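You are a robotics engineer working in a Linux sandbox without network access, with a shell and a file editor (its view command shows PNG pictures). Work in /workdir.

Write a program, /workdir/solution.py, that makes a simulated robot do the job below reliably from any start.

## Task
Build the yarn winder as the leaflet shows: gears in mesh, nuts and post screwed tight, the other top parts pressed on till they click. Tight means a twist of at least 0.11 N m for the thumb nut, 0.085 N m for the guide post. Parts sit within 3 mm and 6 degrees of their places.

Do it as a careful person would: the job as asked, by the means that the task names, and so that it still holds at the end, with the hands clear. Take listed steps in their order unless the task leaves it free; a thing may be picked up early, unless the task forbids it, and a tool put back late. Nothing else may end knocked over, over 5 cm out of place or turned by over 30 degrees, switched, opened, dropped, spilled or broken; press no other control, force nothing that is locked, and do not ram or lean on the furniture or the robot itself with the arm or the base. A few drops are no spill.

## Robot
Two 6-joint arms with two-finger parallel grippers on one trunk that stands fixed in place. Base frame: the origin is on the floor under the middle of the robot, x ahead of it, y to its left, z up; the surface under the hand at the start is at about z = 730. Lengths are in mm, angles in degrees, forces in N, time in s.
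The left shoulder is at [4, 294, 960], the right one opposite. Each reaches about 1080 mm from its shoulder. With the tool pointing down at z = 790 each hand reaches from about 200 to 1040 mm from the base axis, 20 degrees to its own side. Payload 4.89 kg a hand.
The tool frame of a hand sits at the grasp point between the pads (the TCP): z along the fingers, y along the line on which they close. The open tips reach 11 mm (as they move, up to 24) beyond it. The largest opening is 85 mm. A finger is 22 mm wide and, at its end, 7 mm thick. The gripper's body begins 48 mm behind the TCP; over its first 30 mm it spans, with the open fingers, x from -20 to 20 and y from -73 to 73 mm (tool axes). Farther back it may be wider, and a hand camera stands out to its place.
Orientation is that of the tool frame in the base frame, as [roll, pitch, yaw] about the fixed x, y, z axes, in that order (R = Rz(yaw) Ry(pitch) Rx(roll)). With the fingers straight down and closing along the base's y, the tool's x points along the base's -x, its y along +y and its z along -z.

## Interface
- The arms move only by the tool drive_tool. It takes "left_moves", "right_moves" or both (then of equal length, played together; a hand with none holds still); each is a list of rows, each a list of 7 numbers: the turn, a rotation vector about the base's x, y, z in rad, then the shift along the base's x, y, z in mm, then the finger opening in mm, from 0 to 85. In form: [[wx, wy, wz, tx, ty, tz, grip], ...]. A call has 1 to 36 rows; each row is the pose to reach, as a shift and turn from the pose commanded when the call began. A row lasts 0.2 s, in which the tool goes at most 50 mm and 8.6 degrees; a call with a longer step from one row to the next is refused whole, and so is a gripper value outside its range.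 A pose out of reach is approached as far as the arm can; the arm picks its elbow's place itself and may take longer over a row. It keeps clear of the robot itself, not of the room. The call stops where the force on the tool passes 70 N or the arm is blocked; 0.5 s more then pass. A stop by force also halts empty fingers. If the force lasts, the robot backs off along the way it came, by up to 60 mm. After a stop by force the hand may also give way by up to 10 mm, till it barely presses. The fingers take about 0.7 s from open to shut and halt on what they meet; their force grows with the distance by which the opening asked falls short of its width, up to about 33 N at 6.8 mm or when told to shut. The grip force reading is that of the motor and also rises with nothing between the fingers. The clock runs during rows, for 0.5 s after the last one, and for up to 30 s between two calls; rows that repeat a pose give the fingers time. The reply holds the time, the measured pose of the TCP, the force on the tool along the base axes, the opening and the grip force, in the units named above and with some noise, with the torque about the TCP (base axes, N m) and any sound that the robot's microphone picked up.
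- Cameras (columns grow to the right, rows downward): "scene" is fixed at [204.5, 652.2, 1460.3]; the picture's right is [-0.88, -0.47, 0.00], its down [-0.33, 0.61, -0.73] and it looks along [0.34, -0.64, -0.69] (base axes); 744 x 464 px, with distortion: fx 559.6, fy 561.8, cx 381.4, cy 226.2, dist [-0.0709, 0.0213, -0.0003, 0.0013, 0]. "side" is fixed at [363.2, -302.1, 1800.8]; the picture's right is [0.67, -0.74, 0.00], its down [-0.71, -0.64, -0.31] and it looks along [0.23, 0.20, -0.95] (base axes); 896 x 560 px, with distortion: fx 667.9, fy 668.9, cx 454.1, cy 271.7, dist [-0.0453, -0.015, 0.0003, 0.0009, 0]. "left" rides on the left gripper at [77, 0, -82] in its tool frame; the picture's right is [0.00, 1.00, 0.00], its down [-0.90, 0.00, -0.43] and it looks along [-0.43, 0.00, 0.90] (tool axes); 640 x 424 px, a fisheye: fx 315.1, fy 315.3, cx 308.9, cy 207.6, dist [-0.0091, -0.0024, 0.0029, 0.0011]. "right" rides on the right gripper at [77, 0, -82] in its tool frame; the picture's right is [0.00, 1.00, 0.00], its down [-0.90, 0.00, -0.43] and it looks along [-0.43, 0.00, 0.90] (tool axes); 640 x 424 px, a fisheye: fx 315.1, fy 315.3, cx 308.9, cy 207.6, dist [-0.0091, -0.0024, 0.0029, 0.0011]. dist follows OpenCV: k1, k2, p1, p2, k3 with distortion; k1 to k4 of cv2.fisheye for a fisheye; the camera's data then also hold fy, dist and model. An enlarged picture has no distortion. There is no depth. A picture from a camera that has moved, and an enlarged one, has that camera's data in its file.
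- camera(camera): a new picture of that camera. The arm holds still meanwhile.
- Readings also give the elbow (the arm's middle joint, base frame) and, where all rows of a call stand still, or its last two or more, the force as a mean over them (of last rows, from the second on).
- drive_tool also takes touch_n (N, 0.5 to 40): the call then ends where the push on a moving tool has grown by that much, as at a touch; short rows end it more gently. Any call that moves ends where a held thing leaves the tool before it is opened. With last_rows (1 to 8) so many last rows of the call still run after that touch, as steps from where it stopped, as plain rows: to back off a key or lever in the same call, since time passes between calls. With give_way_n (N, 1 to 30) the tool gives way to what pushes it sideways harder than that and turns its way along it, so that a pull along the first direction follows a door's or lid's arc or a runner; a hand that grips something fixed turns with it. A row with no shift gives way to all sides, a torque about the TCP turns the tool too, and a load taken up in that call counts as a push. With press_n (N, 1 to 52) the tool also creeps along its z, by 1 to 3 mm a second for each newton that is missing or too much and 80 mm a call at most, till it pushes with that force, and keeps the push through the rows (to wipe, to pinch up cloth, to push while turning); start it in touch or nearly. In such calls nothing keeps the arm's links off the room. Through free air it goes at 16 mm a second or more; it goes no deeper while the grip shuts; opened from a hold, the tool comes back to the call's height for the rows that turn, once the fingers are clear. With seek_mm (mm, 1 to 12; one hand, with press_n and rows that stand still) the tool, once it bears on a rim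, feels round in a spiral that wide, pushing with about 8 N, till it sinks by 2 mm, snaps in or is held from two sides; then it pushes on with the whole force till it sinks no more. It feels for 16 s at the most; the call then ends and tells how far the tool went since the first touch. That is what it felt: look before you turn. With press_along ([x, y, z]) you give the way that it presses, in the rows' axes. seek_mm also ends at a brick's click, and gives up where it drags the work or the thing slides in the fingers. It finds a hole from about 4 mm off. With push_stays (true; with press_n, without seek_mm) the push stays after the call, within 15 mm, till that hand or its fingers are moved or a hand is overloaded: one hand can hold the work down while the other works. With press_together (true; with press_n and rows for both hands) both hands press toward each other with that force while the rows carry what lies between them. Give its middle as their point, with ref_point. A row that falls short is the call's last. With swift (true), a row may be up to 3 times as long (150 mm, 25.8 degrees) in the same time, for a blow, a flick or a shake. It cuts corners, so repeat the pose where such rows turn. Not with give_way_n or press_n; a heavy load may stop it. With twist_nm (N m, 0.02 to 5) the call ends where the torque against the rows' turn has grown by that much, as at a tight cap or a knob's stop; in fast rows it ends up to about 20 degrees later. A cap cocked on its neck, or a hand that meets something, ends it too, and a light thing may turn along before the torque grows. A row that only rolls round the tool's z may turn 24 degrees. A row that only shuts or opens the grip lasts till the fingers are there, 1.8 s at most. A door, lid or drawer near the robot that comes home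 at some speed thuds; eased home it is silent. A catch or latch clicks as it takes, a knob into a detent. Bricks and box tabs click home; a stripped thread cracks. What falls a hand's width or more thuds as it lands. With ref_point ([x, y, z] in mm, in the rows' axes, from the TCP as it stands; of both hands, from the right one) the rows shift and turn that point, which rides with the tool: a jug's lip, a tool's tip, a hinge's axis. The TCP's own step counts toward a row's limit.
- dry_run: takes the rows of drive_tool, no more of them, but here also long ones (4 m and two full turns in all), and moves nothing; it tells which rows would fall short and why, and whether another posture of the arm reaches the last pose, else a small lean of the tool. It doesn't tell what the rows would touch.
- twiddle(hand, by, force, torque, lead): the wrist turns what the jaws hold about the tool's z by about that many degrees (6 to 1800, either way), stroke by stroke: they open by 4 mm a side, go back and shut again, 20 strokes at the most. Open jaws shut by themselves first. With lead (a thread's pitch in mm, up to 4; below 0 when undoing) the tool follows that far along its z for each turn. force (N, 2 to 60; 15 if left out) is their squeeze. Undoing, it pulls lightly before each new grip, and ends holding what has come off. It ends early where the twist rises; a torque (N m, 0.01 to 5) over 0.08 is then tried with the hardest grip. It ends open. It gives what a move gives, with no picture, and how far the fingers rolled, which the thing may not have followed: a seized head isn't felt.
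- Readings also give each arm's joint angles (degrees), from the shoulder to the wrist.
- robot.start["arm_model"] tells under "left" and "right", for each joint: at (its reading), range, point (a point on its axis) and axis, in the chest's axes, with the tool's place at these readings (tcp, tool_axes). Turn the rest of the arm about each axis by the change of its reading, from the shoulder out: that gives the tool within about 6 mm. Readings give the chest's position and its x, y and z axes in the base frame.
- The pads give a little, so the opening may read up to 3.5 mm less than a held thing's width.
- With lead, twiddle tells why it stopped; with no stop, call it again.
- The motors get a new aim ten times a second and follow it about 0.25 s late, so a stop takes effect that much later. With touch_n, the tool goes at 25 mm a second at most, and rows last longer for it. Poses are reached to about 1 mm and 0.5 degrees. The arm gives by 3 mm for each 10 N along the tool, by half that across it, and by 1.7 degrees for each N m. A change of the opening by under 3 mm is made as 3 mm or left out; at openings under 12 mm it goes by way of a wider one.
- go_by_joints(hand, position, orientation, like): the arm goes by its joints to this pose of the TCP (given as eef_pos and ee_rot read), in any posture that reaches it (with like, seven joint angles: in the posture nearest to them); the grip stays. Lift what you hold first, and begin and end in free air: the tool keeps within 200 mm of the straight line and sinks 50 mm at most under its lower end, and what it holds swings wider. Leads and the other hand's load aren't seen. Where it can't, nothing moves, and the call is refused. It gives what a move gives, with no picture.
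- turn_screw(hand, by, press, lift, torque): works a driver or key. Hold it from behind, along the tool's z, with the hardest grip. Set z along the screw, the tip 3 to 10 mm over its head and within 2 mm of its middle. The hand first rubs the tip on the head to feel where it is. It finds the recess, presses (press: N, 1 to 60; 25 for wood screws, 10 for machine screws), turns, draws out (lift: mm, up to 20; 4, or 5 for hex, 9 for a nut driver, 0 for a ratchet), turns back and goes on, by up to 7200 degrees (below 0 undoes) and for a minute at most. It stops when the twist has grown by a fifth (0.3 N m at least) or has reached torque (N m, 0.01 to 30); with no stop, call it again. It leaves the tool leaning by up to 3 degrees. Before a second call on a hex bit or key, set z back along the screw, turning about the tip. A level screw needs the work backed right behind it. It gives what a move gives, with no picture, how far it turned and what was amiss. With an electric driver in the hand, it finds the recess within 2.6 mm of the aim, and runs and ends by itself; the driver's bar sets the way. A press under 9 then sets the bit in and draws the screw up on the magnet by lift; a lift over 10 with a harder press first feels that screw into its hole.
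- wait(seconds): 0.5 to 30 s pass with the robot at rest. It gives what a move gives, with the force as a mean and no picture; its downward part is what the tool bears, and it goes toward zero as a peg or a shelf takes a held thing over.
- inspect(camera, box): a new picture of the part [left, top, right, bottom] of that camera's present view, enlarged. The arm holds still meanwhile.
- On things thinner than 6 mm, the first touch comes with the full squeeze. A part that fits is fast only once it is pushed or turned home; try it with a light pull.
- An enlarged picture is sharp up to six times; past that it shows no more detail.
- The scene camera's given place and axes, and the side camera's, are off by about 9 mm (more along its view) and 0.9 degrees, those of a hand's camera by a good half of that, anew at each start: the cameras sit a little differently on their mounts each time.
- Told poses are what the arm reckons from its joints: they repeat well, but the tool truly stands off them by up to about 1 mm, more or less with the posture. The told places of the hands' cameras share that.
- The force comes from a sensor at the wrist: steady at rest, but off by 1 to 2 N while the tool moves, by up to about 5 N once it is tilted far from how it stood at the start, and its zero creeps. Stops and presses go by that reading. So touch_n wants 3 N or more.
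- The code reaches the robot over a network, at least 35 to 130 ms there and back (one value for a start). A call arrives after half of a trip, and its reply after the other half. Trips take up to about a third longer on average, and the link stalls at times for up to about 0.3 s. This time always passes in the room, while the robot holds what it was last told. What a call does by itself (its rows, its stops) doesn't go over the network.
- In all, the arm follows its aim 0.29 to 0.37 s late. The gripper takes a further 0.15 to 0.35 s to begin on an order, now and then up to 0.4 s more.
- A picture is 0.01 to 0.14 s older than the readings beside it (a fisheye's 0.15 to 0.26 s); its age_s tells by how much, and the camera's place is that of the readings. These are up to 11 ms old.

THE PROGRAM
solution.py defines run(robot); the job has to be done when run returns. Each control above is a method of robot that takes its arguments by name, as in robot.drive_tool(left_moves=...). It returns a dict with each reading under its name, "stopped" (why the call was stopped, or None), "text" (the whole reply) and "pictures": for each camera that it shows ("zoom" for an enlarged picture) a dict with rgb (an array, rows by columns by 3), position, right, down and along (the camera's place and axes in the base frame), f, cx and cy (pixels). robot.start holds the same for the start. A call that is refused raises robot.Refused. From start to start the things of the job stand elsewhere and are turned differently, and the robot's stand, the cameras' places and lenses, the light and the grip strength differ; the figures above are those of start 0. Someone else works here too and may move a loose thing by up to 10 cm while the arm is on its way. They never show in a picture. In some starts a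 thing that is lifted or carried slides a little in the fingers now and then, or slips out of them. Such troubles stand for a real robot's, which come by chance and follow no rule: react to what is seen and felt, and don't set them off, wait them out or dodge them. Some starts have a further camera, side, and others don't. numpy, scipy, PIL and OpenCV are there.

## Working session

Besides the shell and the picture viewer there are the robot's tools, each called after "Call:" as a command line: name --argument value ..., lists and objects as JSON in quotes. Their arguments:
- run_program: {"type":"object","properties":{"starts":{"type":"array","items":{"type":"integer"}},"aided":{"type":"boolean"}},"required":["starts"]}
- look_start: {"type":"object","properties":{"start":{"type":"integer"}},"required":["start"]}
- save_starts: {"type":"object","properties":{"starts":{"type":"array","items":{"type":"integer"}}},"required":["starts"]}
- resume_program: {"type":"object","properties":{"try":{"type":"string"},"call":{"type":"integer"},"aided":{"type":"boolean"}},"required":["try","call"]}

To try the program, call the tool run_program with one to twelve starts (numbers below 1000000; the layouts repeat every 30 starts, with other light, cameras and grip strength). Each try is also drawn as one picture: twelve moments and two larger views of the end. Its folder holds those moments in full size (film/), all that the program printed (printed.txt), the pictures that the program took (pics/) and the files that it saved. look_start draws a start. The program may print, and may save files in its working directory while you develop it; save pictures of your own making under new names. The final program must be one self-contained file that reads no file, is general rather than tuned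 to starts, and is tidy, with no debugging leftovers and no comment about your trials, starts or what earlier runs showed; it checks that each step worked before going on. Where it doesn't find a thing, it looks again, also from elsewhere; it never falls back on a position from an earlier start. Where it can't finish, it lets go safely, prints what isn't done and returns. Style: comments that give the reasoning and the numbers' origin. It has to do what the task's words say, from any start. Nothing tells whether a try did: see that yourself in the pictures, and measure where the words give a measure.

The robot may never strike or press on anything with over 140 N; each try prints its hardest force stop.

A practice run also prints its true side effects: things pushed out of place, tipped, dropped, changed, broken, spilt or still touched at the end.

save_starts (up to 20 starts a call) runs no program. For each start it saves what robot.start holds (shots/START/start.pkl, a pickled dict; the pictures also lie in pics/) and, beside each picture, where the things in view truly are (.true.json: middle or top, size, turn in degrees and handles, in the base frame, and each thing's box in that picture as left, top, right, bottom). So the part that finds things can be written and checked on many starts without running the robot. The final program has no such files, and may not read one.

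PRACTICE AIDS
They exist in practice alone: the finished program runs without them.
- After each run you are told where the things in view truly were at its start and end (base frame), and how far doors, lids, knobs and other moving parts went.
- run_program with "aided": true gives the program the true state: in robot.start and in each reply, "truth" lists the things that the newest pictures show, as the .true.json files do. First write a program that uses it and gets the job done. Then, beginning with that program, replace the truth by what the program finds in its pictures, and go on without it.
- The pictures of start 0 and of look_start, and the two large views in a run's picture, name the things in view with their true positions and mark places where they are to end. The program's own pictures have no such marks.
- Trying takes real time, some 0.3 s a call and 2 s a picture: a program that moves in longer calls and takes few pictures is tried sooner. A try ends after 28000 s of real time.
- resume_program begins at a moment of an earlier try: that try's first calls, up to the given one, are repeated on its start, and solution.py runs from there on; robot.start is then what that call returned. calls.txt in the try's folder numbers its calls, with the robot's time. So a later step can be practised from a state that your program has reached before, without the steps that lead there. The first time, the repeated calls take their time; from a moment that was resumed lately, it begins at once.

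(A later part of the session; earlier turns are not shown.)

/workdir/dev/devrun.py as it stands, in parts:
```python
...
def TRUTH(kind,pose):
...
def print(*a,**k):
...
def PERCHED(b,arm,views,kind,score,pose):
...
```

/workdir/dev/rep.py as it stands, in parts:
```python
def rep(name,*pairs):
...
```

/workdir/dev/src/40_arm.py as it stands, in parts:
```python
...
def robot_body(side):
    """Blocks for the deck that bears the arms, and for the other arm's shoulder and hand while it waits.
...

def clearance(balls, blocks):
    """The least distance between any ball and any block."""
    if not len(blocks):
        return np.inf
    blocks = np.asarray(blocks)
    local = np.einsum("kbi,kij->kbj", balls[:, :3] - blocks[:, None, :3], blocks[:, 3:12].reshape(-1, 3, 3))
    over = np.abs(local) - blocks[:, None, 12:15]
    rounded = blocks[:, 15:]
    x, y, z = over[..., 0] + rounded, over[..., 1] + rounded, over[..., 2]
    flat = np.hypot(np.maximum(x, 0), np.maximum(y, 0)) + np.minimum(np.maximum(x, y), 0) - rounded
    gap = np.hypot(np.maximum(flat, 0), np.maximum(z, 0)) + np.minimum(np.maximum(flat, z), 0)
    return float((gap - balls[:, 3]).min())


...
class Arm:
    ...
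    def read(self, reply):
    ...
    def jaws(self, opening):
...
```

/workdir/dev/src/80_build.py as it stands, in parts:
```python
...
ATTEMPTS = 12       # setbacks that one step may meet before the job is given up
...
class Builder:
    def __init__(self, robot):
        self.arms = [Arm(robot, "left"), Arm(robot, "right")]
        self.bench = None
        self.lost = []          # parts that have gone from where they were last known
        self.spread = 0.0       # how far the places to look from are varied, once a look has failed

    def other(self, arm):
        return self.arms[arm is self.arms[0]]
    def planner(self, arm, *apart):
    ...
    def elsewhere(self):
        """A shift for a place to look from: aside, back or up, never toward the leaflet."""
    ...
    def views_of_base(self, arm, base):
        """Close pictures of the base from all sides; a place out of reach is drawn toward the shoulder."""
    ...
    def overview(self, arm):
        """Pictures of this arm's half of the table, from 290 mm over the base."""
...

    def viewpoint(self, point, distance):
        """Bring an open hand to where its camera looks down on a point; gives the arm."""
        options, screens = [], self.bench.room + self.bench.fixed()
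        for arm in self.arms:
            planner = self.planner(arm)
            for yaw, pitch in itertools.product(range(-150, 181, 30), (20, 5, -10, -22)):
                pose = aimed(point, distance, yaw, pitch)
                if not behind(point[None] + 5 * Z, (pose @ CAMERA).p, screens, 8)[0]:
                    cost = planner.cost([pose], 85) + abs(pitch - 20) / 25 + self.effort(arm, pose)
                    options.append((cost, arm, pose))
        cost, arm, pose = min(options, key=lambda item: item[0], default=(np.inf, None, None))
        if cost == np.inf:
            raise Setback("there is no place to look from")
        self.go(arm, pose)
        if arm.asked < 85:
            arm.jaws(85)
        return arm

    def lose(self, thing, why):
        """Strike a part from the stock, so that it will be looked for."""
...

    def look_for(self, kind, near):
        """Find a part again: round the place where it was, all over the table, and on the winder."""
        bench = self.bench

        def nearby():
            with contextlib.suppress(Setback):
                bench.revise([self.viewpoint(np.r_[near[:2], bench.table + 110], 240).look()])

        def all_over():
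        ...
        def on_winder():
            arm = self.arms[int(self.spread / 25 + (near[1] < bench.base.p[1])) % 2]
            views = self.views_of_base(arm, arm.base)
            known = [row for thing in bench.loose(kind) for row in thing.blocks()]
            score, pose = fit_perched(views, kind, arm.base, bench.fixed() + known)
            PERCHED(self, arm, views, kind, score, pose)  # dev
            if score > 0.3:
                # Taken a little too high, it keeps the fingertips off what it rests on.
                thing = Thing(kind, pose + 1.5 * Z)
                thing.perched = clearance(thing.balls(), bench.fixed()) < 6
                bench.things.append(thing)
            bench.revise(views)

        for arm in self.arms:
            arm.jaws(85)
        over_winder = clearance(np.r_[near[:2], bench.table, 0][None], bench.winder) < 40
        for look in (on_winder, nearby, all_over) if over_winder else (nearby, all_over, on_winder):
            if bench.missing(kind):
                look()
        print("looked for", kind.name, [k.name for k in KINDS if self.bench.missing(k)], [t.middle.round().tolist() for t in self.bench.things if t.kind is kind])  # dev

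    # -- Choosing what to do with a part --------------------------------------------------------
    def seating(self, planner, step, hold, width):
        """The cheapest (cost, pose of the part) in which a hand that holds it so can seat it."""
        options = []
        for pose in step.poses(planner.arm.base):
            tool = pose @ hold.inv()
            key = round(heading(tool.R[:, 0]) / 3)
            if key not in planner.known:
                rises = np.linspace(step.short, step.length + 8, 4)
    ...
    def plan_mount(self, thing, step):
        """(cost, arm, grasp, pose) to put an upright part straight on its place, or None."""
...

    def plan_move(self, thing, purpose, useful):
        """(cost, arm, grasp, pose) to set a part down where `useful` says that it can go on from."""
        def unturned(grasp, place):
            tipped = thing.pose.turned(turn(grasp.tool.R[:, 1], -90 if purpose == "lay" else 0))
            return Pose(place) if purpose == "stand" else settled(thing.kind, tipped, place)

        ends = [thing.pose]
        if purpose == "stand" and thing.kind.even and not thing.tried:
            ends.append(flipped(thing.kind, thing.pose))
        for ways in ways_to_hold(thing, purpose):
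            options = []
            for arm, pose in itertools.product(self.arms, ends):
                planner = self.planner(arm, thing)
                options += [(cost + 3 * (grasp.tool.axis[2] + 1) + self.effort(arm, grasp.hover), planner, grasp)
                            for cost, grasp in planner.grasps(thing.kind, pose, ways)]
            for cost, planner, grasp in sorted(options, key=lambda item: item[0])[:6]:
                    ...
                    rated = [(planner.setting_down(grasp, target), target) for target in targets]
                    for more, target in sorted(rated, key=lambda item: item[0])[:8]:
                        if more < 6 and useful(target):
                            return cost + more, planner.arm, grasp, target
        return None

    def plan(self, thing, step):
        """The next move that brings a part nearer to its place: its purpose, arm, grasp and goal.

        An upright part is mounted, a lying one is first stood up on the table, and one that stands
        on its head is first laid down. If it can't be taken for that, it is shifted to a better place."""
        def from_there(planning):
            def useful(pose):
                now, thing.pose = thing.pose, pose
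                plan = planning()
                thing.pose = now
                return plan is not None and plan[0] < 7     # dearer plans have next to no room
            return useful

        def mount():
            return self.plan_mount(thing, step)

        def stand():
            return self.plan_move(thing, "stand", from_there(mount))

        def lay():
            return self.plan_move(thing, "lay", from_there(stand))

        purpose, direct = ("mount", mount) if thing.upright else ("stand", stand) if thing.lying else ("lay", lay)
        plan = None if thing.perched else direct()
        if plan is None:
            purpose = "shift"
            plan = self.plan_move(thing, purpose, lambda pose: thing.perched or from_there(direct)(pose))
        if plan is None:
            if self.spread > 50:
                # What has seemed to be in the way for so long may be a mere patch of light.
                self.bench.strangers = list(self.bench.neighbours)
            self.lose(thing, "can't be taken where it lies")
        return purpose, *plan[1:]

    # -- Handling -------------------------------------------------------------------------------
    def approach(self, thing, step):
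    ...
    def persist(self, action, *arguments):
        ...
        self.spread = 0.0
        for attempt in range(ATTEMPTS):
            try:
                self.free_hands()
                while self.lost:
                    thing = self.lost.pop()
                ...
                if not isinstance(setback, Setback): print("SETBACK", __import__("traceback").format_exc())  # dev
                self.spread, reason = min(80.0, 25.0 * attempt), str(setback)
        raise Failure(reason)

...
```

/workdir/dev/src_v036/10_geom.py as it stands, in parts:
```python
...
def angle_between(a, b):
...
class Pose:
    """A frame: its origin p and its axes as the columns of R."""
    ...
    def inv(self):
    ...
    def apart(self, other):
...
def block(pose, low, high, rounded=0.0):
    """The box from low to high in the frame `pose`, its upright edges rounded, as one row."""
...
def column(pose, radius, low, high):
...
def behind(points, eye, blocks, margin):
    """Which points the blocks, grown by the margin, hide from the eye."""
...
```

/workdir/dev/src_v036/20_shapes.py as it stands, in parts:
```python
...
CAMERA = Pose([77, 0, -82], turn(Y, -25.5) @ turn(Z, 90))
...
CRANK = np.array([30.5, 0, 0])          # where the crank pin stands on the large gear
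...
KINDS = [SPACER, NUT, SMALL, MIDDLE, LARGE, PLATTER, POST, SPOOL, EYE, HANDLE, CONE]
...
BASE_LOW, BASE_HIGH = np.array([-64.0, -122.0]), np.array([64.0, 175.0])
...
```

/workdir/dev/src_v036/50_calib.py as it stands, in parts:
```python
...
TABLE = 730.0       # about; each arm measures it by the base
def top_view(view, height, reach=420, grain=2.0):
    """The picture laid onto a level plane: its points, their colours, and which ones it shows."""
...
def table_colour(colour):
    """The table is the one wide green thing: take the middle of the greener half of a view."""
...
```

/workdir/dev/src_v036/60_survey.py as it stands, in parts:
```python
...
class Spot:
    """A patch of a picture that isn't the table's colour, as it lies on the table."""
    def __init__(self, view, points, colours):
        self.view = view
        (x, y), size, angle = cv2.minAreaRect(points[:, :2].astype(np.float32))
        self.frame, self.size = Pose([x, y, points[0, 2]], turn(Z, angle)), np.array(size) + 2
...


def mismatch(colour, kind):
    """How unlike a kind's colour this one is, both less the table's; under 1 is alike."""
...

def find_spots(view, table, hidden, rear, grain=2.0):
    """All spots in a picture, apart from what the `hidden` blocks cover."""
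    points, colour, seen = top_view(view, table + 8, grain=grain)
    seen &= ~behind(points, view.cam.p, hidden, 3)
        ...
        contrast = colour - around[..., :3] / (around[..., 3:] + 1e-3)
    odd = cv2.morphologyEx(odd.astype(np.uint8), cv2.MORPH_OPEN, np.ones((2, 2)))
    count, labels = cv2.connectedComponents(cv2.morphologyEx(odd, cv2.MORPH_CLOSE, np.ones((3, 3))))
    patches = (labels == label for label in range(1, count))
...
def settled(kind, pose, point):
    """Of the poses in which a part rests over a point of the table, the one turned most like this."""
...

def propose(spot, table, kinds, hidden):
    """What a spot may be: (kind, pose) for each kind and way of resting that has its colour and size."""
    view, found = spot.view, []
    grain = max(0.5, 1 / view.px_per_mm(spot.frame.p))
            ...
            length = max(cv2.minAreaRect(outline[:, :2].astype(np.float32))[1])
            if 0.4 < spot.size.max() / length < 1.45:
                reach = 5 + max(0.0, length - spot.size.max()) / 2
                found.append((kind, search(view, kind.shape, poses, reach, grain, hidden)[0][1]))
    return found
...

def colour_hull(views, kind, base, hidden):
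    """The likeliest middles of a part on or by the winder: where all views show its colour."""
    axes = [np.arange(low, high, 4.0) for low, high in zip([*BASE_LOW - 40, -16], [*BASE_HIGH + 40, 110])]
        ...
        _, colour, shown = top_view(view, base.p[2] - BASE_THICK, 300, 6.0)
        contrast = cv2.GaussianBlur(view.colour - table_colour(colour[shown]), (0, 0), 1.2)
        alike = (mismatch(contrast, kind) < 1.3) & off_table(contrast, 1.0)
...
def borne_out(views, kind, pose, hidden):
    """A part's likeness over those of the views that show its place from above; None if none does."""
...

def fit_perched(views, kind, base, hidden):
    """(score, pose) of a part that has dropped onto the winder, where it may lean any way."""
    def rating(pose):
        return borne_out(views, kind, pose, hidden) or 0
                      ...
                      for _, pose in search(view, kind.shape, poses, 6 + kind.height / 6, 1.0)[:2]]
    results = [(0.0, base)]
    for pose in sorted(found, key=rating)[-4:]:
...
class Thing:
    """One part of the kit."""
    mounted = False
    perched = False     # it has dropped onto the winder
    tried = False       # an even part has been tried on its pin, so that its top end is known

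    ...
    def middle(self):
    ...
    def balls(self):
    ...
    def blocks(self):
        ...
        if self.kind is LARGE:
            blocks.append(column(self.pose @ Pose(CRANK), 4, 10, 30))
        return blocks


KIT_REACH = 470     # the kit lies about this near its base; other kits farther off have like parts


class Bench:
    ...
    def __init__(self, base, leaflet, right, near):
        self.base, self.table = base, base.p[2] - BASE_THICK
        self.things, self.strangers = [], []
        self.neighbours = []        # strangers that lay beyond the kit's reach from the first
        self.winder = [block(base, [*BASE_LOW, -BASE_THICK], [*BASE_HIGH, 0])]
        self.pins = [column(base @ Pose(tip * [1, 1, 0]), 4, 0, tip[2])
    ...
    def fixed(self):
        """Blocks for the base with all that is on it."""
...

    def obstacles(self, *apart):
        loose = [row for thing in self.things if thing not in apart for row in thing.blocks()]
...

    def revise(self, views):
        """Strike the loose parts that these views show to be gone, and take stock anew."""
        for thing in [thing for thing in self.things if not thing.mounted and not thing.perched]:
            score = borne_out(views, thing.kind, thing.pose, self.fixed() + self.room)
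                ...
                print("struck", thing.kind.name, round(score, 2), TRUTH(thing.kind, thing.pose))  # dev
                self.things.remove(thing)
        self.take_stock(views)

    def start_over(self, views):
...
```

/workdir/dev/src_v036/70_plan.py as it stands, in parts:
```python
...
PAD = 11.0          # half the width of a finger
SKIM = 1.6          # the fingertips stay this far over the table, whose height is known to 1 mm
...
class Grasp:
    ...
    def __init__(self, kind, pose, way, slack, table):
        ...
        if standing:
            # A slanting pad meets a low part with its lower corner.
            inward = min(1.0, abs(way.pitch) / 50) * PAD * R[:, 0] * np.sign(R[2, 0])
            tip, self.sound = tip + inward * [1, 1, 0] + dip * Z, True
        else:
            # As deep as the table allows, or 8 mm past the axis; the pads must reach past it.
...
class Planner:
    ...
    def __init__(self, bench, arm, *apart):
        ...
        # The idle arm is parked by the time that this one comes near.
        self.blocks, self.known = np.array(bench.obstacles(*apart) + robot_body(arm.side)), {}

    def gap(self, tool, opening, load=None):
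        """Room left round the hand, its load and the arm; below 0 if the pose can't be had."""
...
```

```bash
cd /workdir; cp -r dev/src dev/src_v037; grep -n "spread" dev/src/*.py; python3 - <<'E'
exec(open('/workdir/dev/rep.py').read())
rep('60_survey.py',
'''        self.view = view
        (x, y), size, angle''','''        self.view, self.points, self.colours = view, points, colours
        (x, y), size, angle''',
'''def find_spots(view, table, hidden, rear, grain=2.0):
    """All spots in a picture, apart from what the `hidden` blocks cover."""
''','''def find_spots(view, table, hidden, rear, kind=None, grain=2.0):
    """The spots in a picture that the `hidden` blocks don't cover; with `kind`, as far as they have its colour."""
''',
'''    odd = cv2.morphologyEx(odd.astype(np.uint8), cv2.MORPH_OPEN, np.ones((2, 2)))
''','''    if kind:
        odd &= mismatch(contrast, kind) < 1.4
    odd = cv2.morphologyEx(odd.astype(np.uint8), cv2.MORPH_OPEN, np.ones((2, 2)))
''',
'''def propose(spot, table, kinds, hidden):
    """What a spot may be: (kind, pose) for each kind and way of resting that has its colour and size."""
''','''def propose(spot, table, kinds, hidden, crowded):
    """What a spot may be: (kind, pose) for each kind and way of resting that has its colour and size.

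    In a `crowded` place the spot may hold a second part of that colour."""
''',
'''            if 0.4 < spot.size.max() / length < 1.45:
                reach = 5 + max(0.0, length - spot.size.max()) / 2
''','''            if 0.4 < spot.size.max() / length < (2.3 if crowded else 1.45):
                reach = 5 + max(length - spot.size.max(), crowded * (spot.size.max() - length)) / 2
''',
('''def colour_hull(views, kind, base, hidden):''','''        contrast = cv2.GaussianBlur(view.colour - table_colour(colour[shown])'''),
'''def colour_hull(views, kind, low, high, hidden):
    """The likeliest middles of a part in the box from low to high: where all views show its colour."""
    points = np.stack(np.meshgrid(*(np.arange(a, b, 4.0) for a, b in zip(low, high)), indexing="ij"), -1)
    hits, looks = np.zeros((2, *points.shape[:3]))
    for view in views:
        _, colour, shown = top_view(view, TABLE, 300, 6.0)
''',
'''def fit_perched(views, kind, base, hidden):
    """(score, pose) of a part that has dropped onto the winder, where it may lean any way."""
''','''def fit_perched(views, kind, low, high, hidden):
    """(score, pose) of a part in the box from low to high; dropped onto something, it may lean any way."""
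''',
'colour_hull(views, kind, base, hidden):\n        poses','colour_hull(views, kind, low, high, hidden):\n        poses',
'results = [(0.0, base)]','results = [(0.0, Pose(low))]',
'''    perched = False     # it has dropped onto the winder
''','''    perched = False     # it has dropped onto the winder or onto another part
''',
'''            blocks.append(column(self.pose @ Pose(CRANK), 4, 10, 30))
        return blocks
''','''            blocks.append(column(self.pose @ Pose(CRANK), 4, 10, 30))
        return blocks

    def sunk_in(self, blocks):
        """Whether over a fifth of it lies inside these; less is a touch that was measured roughly."""
        return np.percentile(distances(self.balls(), blocks), 20) < 0
''',
('''    def obstacles(self, *apart):''',None),
'''    def known(self, *apart):
        """Blocks for all the parts that have been found."""
        return [row for thing in self.things if thing not in apart for row in thing.blocks()]

    def obstacles(self, *apart):
        return self.winder + self.pins + self.known(*apart) + self.room + self.neighbours + self.strangers

    def loose(self, kind):
        return [thing for thing in self.things if thing.kind is kind and not thing.mounted]

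    def missing(self, kind):
        return kind.count - sum(thing.kind is kind for thing in self.things)

    def add(self, thing):
        self.things.append(thing)
        self.strangers = [row for row in self.strangers if not thing.sunk_in([row])]

    def spots(self, views, kind=None):
        """The spots on the table; with `kind`, only what has its colour and isn't known yet."""
        hidden = self.fixed() + self.room + [self.floor] + (self.known() + self.neighbours if kind else [])
        return [spot for view in views
                for spot in find_spots(view, self.table, hidden, self.base.p[0] + self.row, kind)]

    def match(self, views, spots, kinds, crowded=False):
        """Take those of the spots into the stock that are missing parts of these kinds."""
        hidden, ranked = self.fixed() + self.room, []
        for spot in spots:
            for kind, pose in propose(spot, self.table, filter(self.missing, kinds), hidden, crowded):
                if any(other.kind is kind and other.pose.apart(pose) < 3 for _, other in ranked):
                    continue
                # One picture can mislead (glare whitens brass, a slant view lays a tall part down).
                score = borne_out(views, kind, pose, hidden) or 0
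                far = max(0.0, pose.apart(self.base) - KIT_REACH)
                ranked.append((score - far / 300, Thing(kind, pose)))
        # Large parts come first among equals, as a detail of one can look like a small part.
        for score, thing in sorted(ranked, key=lambda item: -item[0] * item[1].kind.height ** 0.1):
            if score > (0.2 if crowded else 0.15) and self.missing(thing.kind) \\
                    and not thing.sunk_in(self.known() + self.neighbours) \\
                    and not any(other.sunk_in(thing.blocks()) for other in self.things):
                print("   took", thing.kind.name, crowded, round(score, 2), thing.middle.round(), TRUTH(thing.kind, thing.pose))  # dev
                self.add(thing)

    def take_stock(self, views):
        """Find the missing parts that rest on the table in these views; gives all the spots."""
        spots = self.spots(views)
        self.match(views, spots, KINDS)
        # Parts that touch make one spot, so those that are left are sifted out by colour, large ones first.
        for kind in sorted(KINDS, key=lambda kind: -kind.radius):
            for _ in range(self.missing(kind)):
                self.match(views, self.spots(views, kind), [kind], crowded=True)
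        return spots

    def revise(self, views):
        """Strike the loose parts that these views show to be gone, and take stock anew."""
        for thing in [thing for thing in self.things if not thing.mounted and not thing.perched]:
            score = borne_out(views, thing.kind, thing.pose, self.fixed() + self.room)
            if score is not None and score < 0.15:
                print("struck", thing.kind.name, round(score, 2), TRUTH(thing.kind, thing.pose))  # dev
                self.things.remove(thing)
        self.take_stock(views)

    def start_over(self, views):
        """Forget what lies on the table, take stock, and keep what is left of the spots as obstacles."""
        self.things = [thing for thing in self.things if thing.mounted or thing.perched]
        self.strangers, far = [], []
        for whole in self.take_stock(views):
            left = ~behind(whole.points, whole.view.cam.p, self.known(), 6)
            spot = Spot(whole.view, whole.points[left], whole.colours[left]) if left.mean() > 0.3 else None
            if spot and spot.size.min() > 13:
                # Strange things are low, but for those in a row with the leaflet: other leaflets.
                tall = (self.base.inv() @ spot.frame.p)[0] > self.row + 20 and spot.size.max() > 90
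                half = spot.size / 2
                rows = far if spot.frame.apart(self.base) > KIT_REACH + 30 else self.strangers
                rows.append(block(spot.frame, [*-half, -8], [*half, 280 if tall else 35]))
        self.strangers += far if self.neighbours else []
        self.neighbours = self.neighbours or far


''',
'''        self.things, self.strangers = [], []
        self.neighbours = []        # strangers that lay beyond the kit's reach from the first
''','''        self.things = []
        self.neighbours = []        # blocks for what has lain beyond the kit's reach from the first,
        self.strangers = []         # and for whatever else isn't known as a part
''')
rep('40_arm.py',
'''def clearance(balls, blocks):
    """The least distance between any ball and any block."""
    if not len(blocks):
        return np.inf
''','''def distances(balls, blocks):
    """How far each ball is from the nearest block."""
    if not len(blocks):
        return np.full(len(balls), 1e6)
''',
'''    return float((gap - balls[:, 3]).min())
''','''    return gap.min(0) - balls[:, 3]


def clearance(balls, blocks):
    return float(distances(balls, blocks).min())
''')
rep('70_plan.py',
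'''        self.blocks, self.known = np.array(bench.obstacles(*apart) + robot_body(arm.side)), {}
''','''        self.blocks, self.known = np.array(bench.obstacles(*apart) + robot_body(arm.side)), {}
        self.blocks[:, :3] += arm.base.p - bench.base.p     # the two arms reckon places up to 2 mm apart
''',
'''            # A slanting pad meets a low part with its lower corner.
            inward = min(1.0, abs(way.pitch) / 50) * PAD * R[:, 0] * np.sign(R[2, 0])
            tip, self.sound = tip + inward * [1, 1, 0] + dip * Z, True
''','''            # A slanting pad meets a low part with its lower corner. A leaning part is met higher up.
            inward = min(1.0, abs(way.pitch) / 50) * PAD * R[:, 0] * np.sign(R[:, 0] @ frame.axis)
            tip = tip + inward + (PAD * sine - inward @ frame.axis) * frame.axis
            short = max(0.0, table + SKIM + dip - tip[2])
            tip, self.sound = tip + short * Z, short < 5
''')
rep('80_build.py',
'''        self.spread = 0.0       # how far the places to look from are varied, once a look has failed

''','''        self.setbacks = 0       # in the present step

    @property
    def spread(self):
        """How far the places to look from are varied, once a second attempt has failed too."""
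        return float(np.clip(25 * (self.setbacks - 1), 0, 80))

''',
'''    def viewpoint(self, point, distance):
        """Bring an open hand to where its camera looks down on a point; gives the arm."""
''','''    def viewpoint(self, point, distance, earlier=()):
        """Bring an open hand to where its camera looks down on a point, well aside of the `earlier` views."""
''',
'''                if not behind(point[None] + 5 * Z, (pose @ CAMERA).p, screens, 8)[0]:
''','''                eye = pose @ CAMERA
                fresh = all(eye.apart(view.cam) > distance / 2.5 for view in earlier)
                if fresh and not behind(point[None] + 5 * Z, eye.p, screens, 8)[0]:
''',
('''    def look_for(self, kind, near):''','''    # -- Choosing what to do with a part'''),
'''    def find_perched(self, views, kind, low, high):
        """Look in these views for a part that may rest anywhere in the box from low to high."""
        bench = self.bench
        bench.revise(views, add=False)
        score, pose = fit_perched(views, kind, low, high, bench.winder + bench.pins + bench.known() + bench.room)
        PERCHED(self, views, kind, low, high, score, pose)  # dev
        if score > 0.3:
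            # Taken a little too high, it keeps the fingertips off what it rests on.
            thing = Thing(kind, pose + 1.5 * Z)
            flat = settled(kind, pose, np.r_[thing.middle[:2], bench.table])
            thing.perched = clearance(thing.balls(), bench.fixed()) < 6 or flat.apart(pose) > 3 \\
                or angle_between(flat.axis, pose.axis) > 7
            thing.pose = thing.pose if thing.perched else flat
            bench.add(thing)
        bench.take_stock(views)

    def look_for(self, kind, near):
        """Find a part again: round the place where it was, all over the table, and on the winder."""
        bench, examined = self.bench, []
        # What is lost again and again where it seems to lie may not lie flat.
        clues = [near] if self.setbacks in range(3, ATTEMPTS, 2) else []

        def note_clues(views):
            spots = [spot for spot in bench.spots(views, kind) if spot.size.min() > kind.radius
                     and spot.frame.apart(bench.base) < KIT_REACH + 100] if bench.missing(kind) else []
            clues.extend(spot.frame.p for spot in sorted(spots, key=lambda spot: mismatch(spot.colour, kind)))

        def nearby():
            with contextlib.suppress(Setback):
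                views = [self.viewpoint(np.r_[near[:2], bench.table + 110], 240).look()]
                bench.revise(views)
                note_clues(views)

        def all_over():
            views = [view for arm in self.arms for view in self.overview(arm)]
            bench.start_over(views)
            note_clues(views)

        def by_clue():
            """Go round the best place that shows the part's colour but no part at rest."""
            places = [np.r_[clue[:2], bench.table] for clue in clues]
            for place in [p for p in places if all(np.linalg.norm(p - other) > 40 for other in examined)][:1]:
                examined.append(place)
                views = []
                with contextlib.suppress(Setback):
                    while len(views) < 4:
                        views.append(self.viewpoint(place + 15 * Z, 220, views).look(place + 15 * Z, 110))
                if len(views) > 1:
                    self.find_perched(views, kind, place + [-50, -50, 4], place + [50, 50, 80])

        def on_winder():
            arm = self.arms[(self.setbacks + (near[1] > bench.base.p[1])) % 2]
            low, high = np.array([[*BASE_LOW - 40, -16], [*BASE_HIGH + 40, 110]]) + arm.base.p
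            self.find_perched(self.views_of_base(arm, arm.base), kind, low, high)

        for arm in self.arms:
            arm.jaws(85)
        looks = [by_clue, nearby, by_clue, all_over, by_clue, by_clue]
        over_winder = clearance(np.r_[near[:2], bench.table, 0][None], bench.winder) < 40
        for look in [on_winder] + looks if over_winder else looks + [on_winder]:
            # A part that the dropped one has struck aside is looked for too, lest the hand meet it.
            if any(map(bench.missing, KINDS if look is all_over else [kind])):
                look()
        print("looked for", kind.name, [k.name for k in KINDS if self.bench.missing(k)], [t.middle.round().tolist() for t in self.bench.things if t.kind is kind], len(bench.strangers))  # dev

''',
'''    def plan_move(self, thing, purpose, useful):
        """(cost, arm, grasp, pose) to set a part down where `useful` says that it can go on from."""
''','''    def moves(self, thing, purpose):
        """One by one, the cheaper first: (cost, arm, grasp, pose) to set a part down elsewhere."""
''',
('''                    for more, target in sorted(rated, key=lambda item: item[0])[:8]:''','''    # -- Handling'''),
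'''                    for more, target in sorted(rated, key=lambda item: item[0])[:8]:
                        if more < 6:
                            yield cost + more, planner.arm, grasp, target

    def plan(self, thing, step):
        """The next move that brings a part nearer to its place: its purpose, arm, grasp and goal.

        An upright part is mounted, a lying one is first stood up on the table, and one that stands
        on its head is first laid down. If it can't be taken for that, it is shifted to a better place."""
        patience = itertools.count(400, -1)         # trial plans; each takes up to a second

        def move_then(purpose, onward):
            """The first move that a cheap `onward` plan can follow, or else the best of a dozen."""
            now, tight = thing.pose, []
            for move in self.moves(thing, purpose):
                thing.pose = move[-1]
                plan, thing.pose = next(patience) > 0 and onward(), now
                if plan and plan[0] < 7:            # dearer plans have little room
                    return move
                tight += [(plan[0], move)] if plan else []
                if len(tight) == 12:
                    break
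            return min(tight, key=lambda item: item[0])[1] if tight else None

        def mount():
            return self.plan_mount(thing, step)

        def stand():
            return move_then("stand", mount)

        def lay():
            return move_then("lay", stand)

        purpose, direct = ("mount", mount) if thing.upright else ("stand", stand) if thing.lying else ("lay", lay)
        plan = next(self.moves(thing, "shift"), None) if thing.perched else direct()
        if thing.perched or plan is None:
            purpose, plan = "shift", plan if thing.perched else move_then("shift", direct)
        if plan is None:
            if self.spread > 50:
                # What has seemed to be in the way for so long may be a mere patch of light.
                self.bench.strangers = []
            self.lose(thing, "can't be taken where it lies")
        return purpose, *plan[1:]

''',
'''        self.spread = 0.0
        for attempt in range(ATTEMPTS):
''','''        for self.setbacks in range(ATTEMPTS):
''',
'''                self.spread, reason = min(80.0, 25.0 * attempt), str(setback)
''','''                reason = str(setback)
''')
rep('80_build.py',
'''        plan = next(self.moves(thing, "shift"), None) if thing.perched else direct()
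        if thing.perched or plan is None:
            purpose, plan = "shift", plan if thing.perched else move_then("shift", direct)
''','''        plan = None if thing.perched else direct()
        if plan is None:
            purpose = "shift"
            plan = next(self.moves(thing, purpose), None) if thing.perched else move_then(purpose, direct)
''',
'''        bench.revise(views, add=False)
''','''        bench.strike(views)
''',
'''                bench.revise(views)
                note_clues(views)
''','''                bench.strike(views)
                bench.take_stock(views)
                note_clues(views)
''',
'''        for self.setbacks in range(ATTEMPTS):
            try:
''','''        for attempt in range(ATTEMPTS):
            self.setbacks = attempt
            try:
''')
rep('60_survey.py',
'''    def revise(self, views):
        """Strike the loose parts that these views show to be gone, and take stock anew."""
''','''    def strike(self, views):
        """Strike the loose parts from the stock that these views show to be gone."""
''',
'''                self.things.remove(thing)
        self.take_stock(views)
''','''                self.things.remove(thing)
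''')
E
grep -n "strangers\|neighbours" dev/src/*.py dev/*.py | grep -v "^dev/final_"
```

```text
dev/src/50_calib.py:59:        # The data sheet's spread for the mount, 5 mm and half a degree, keeps it in bounds.
dev/src/80_build.py:52:        self.spread = 0.0       # how far the places to look from are varied, once a look has failed
dev/src/80_build.py:87:        return effort + CHANCE.uniform(0, self.spread / 40)
dev/src/80_build.py:92:        x, y, z = CHANCE.uniform(-1, 1, 3) * self.spread
dev/src/80_build.py:98:        for y in (None, -100, 100, -250, 250)[self.spread > 0:]:
dev/src/80_build.py:214:            arm = self.arms[int(self.spread / 25 + (near[1] < bench.base.p[1])) % 2]
dev/src/80_build.py:310:            if self.spread > 50:
dev/src/80_build.py:623:        self.spread = 0.0
dev/src/80_build.py:634:                self.spread, reason = min(80.0, 25.0 * attempt), str(setback)
dev/src/60_survey.py:339:        self.neighbours = []        # blocks for what has lain beyond the kit's reach from the first,
dev/src/60_survey.py:340:        self.strangers = []         # and for whatever else isn't known as a part
dev/src/60_survey.py:367:        return self.winder + self.pins + self.known(*apart) + self.room + self.neighbours + self.strangers
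dev/src/60_survey.py:377:        self.strangers = [row for row in self.strangers if not thing.sunk_in([row])]
dev/src/60_survey.py:381:        hidden = self.fixed() + self.room + [self.floor] + (self.known() + self.neighbours if kind else [])
dev/src/60_survey.py:399:                    and not thing.sunk_in(self.known() + self.neighbours) \
dev/src/60_survey.py:425:        self.strangers, far = [], []
dev/src/60_survey.py:433:                rows = far if spot.frame.apart(self.base) > KIT_REACH + 30 else self.strangers
dev/src/60_survey.py:435:        self.strangers += far if self.neighbours else []
dev/src/60_survey.py:436:        self.neighbours = self.neighbours or far
dev/src/80_build.py:273:        print("looked for", kind.name, [k.name for k in KINDS if self.bench.missing(k)], [t.middle.round().tolist() for t in self.bench.things if t.kind is kind], len(bench.strangers))  # dev
dev/src/80_build.py:359:                self.bench.strangers = []
dev/ckview.py:7:print(b.row,b.limits,[ (r[:3].round().tolist(),(2*r[12:15]).round().tolist()) for r in b.strangers if np.linalg.norm(r[:2]-b.base.p[:2])<480])
dev/ds.py:24:    for r in b.strangers: box(r,(255,0,0) if r[14]>100 else (255,150,0))
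dev/ds2.py:25:    near=[((r[:2]-b.base.p[:2]).round().astype(int).tolist(),(2*r[12:14]).round().astype(int).tolist()) for r in b.strangers if np.linalg.norm(r[:2]-b.base.p[:2])<480]
dev/ds2.py:26:    return run,[k.name for k in KINDS if b.missing(k)],bad,len(b.strangers),near
dev/fake.py:59:            c=t['centre']; b.strangers.append(block(Pose([c[0],c[1],738],turn(Z,t['yaw'])),[-t['size'][0]/2,-t['size'][1]/2,-8],[t['size'][0]/2,t['size'][1]/2,max(35,t['size'][2])]))
dev/reg.py:13:    return s,[k.name for k in miss],bad,len(b.strangers)
```

```bash
cd /workdir && ls dev dev/src && wc -l dev/src/*
```

```text
dev:
arm0.py
bases.pkl
build.sh
cal0.py
cal1.pkl
cal1.py
cal2.pkl
cal2.py
ck.py
ckview.py
collect.py
dbg.py
devrun.py
ds.py
ds2.py
fake.py
final.sh
final_036.py
geo1.py
geo2.py
geo3.py
geo4.py
handle_eval.py
inject.py
lib.py
locset.py
loct.py
log.sh
mini.py
ortho.py
perch.py
probe.py
probe_an.py
r1.py
r2.py
r3.py
r_eye.py
r_nut.py
r_post.py
reg.py
rep.py
resume.sh
src
src_v018
src_v021
src_v028
src_v036
src_v037
stats.py
t72.py

dev/src:
00_doc.py
10_geom.py
20_shapes.py
30_vision.py
40_arm.py
50_calib.py
60_survey.py
70_plan.py
80_build.py
    14 dev/src/00_doc.py
   111 dev/src/10_geom.py
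   212 dev/src/20_shapes.py
   167 dev/src/30_vision.py
   232 dev/src/40_arm.py
    98 dev/src/50_calib.py
   438 dev/src/60_survey.py
   210 dev/src/70_plan.py
   711 dev/src/80_build.py
  2193 total
```

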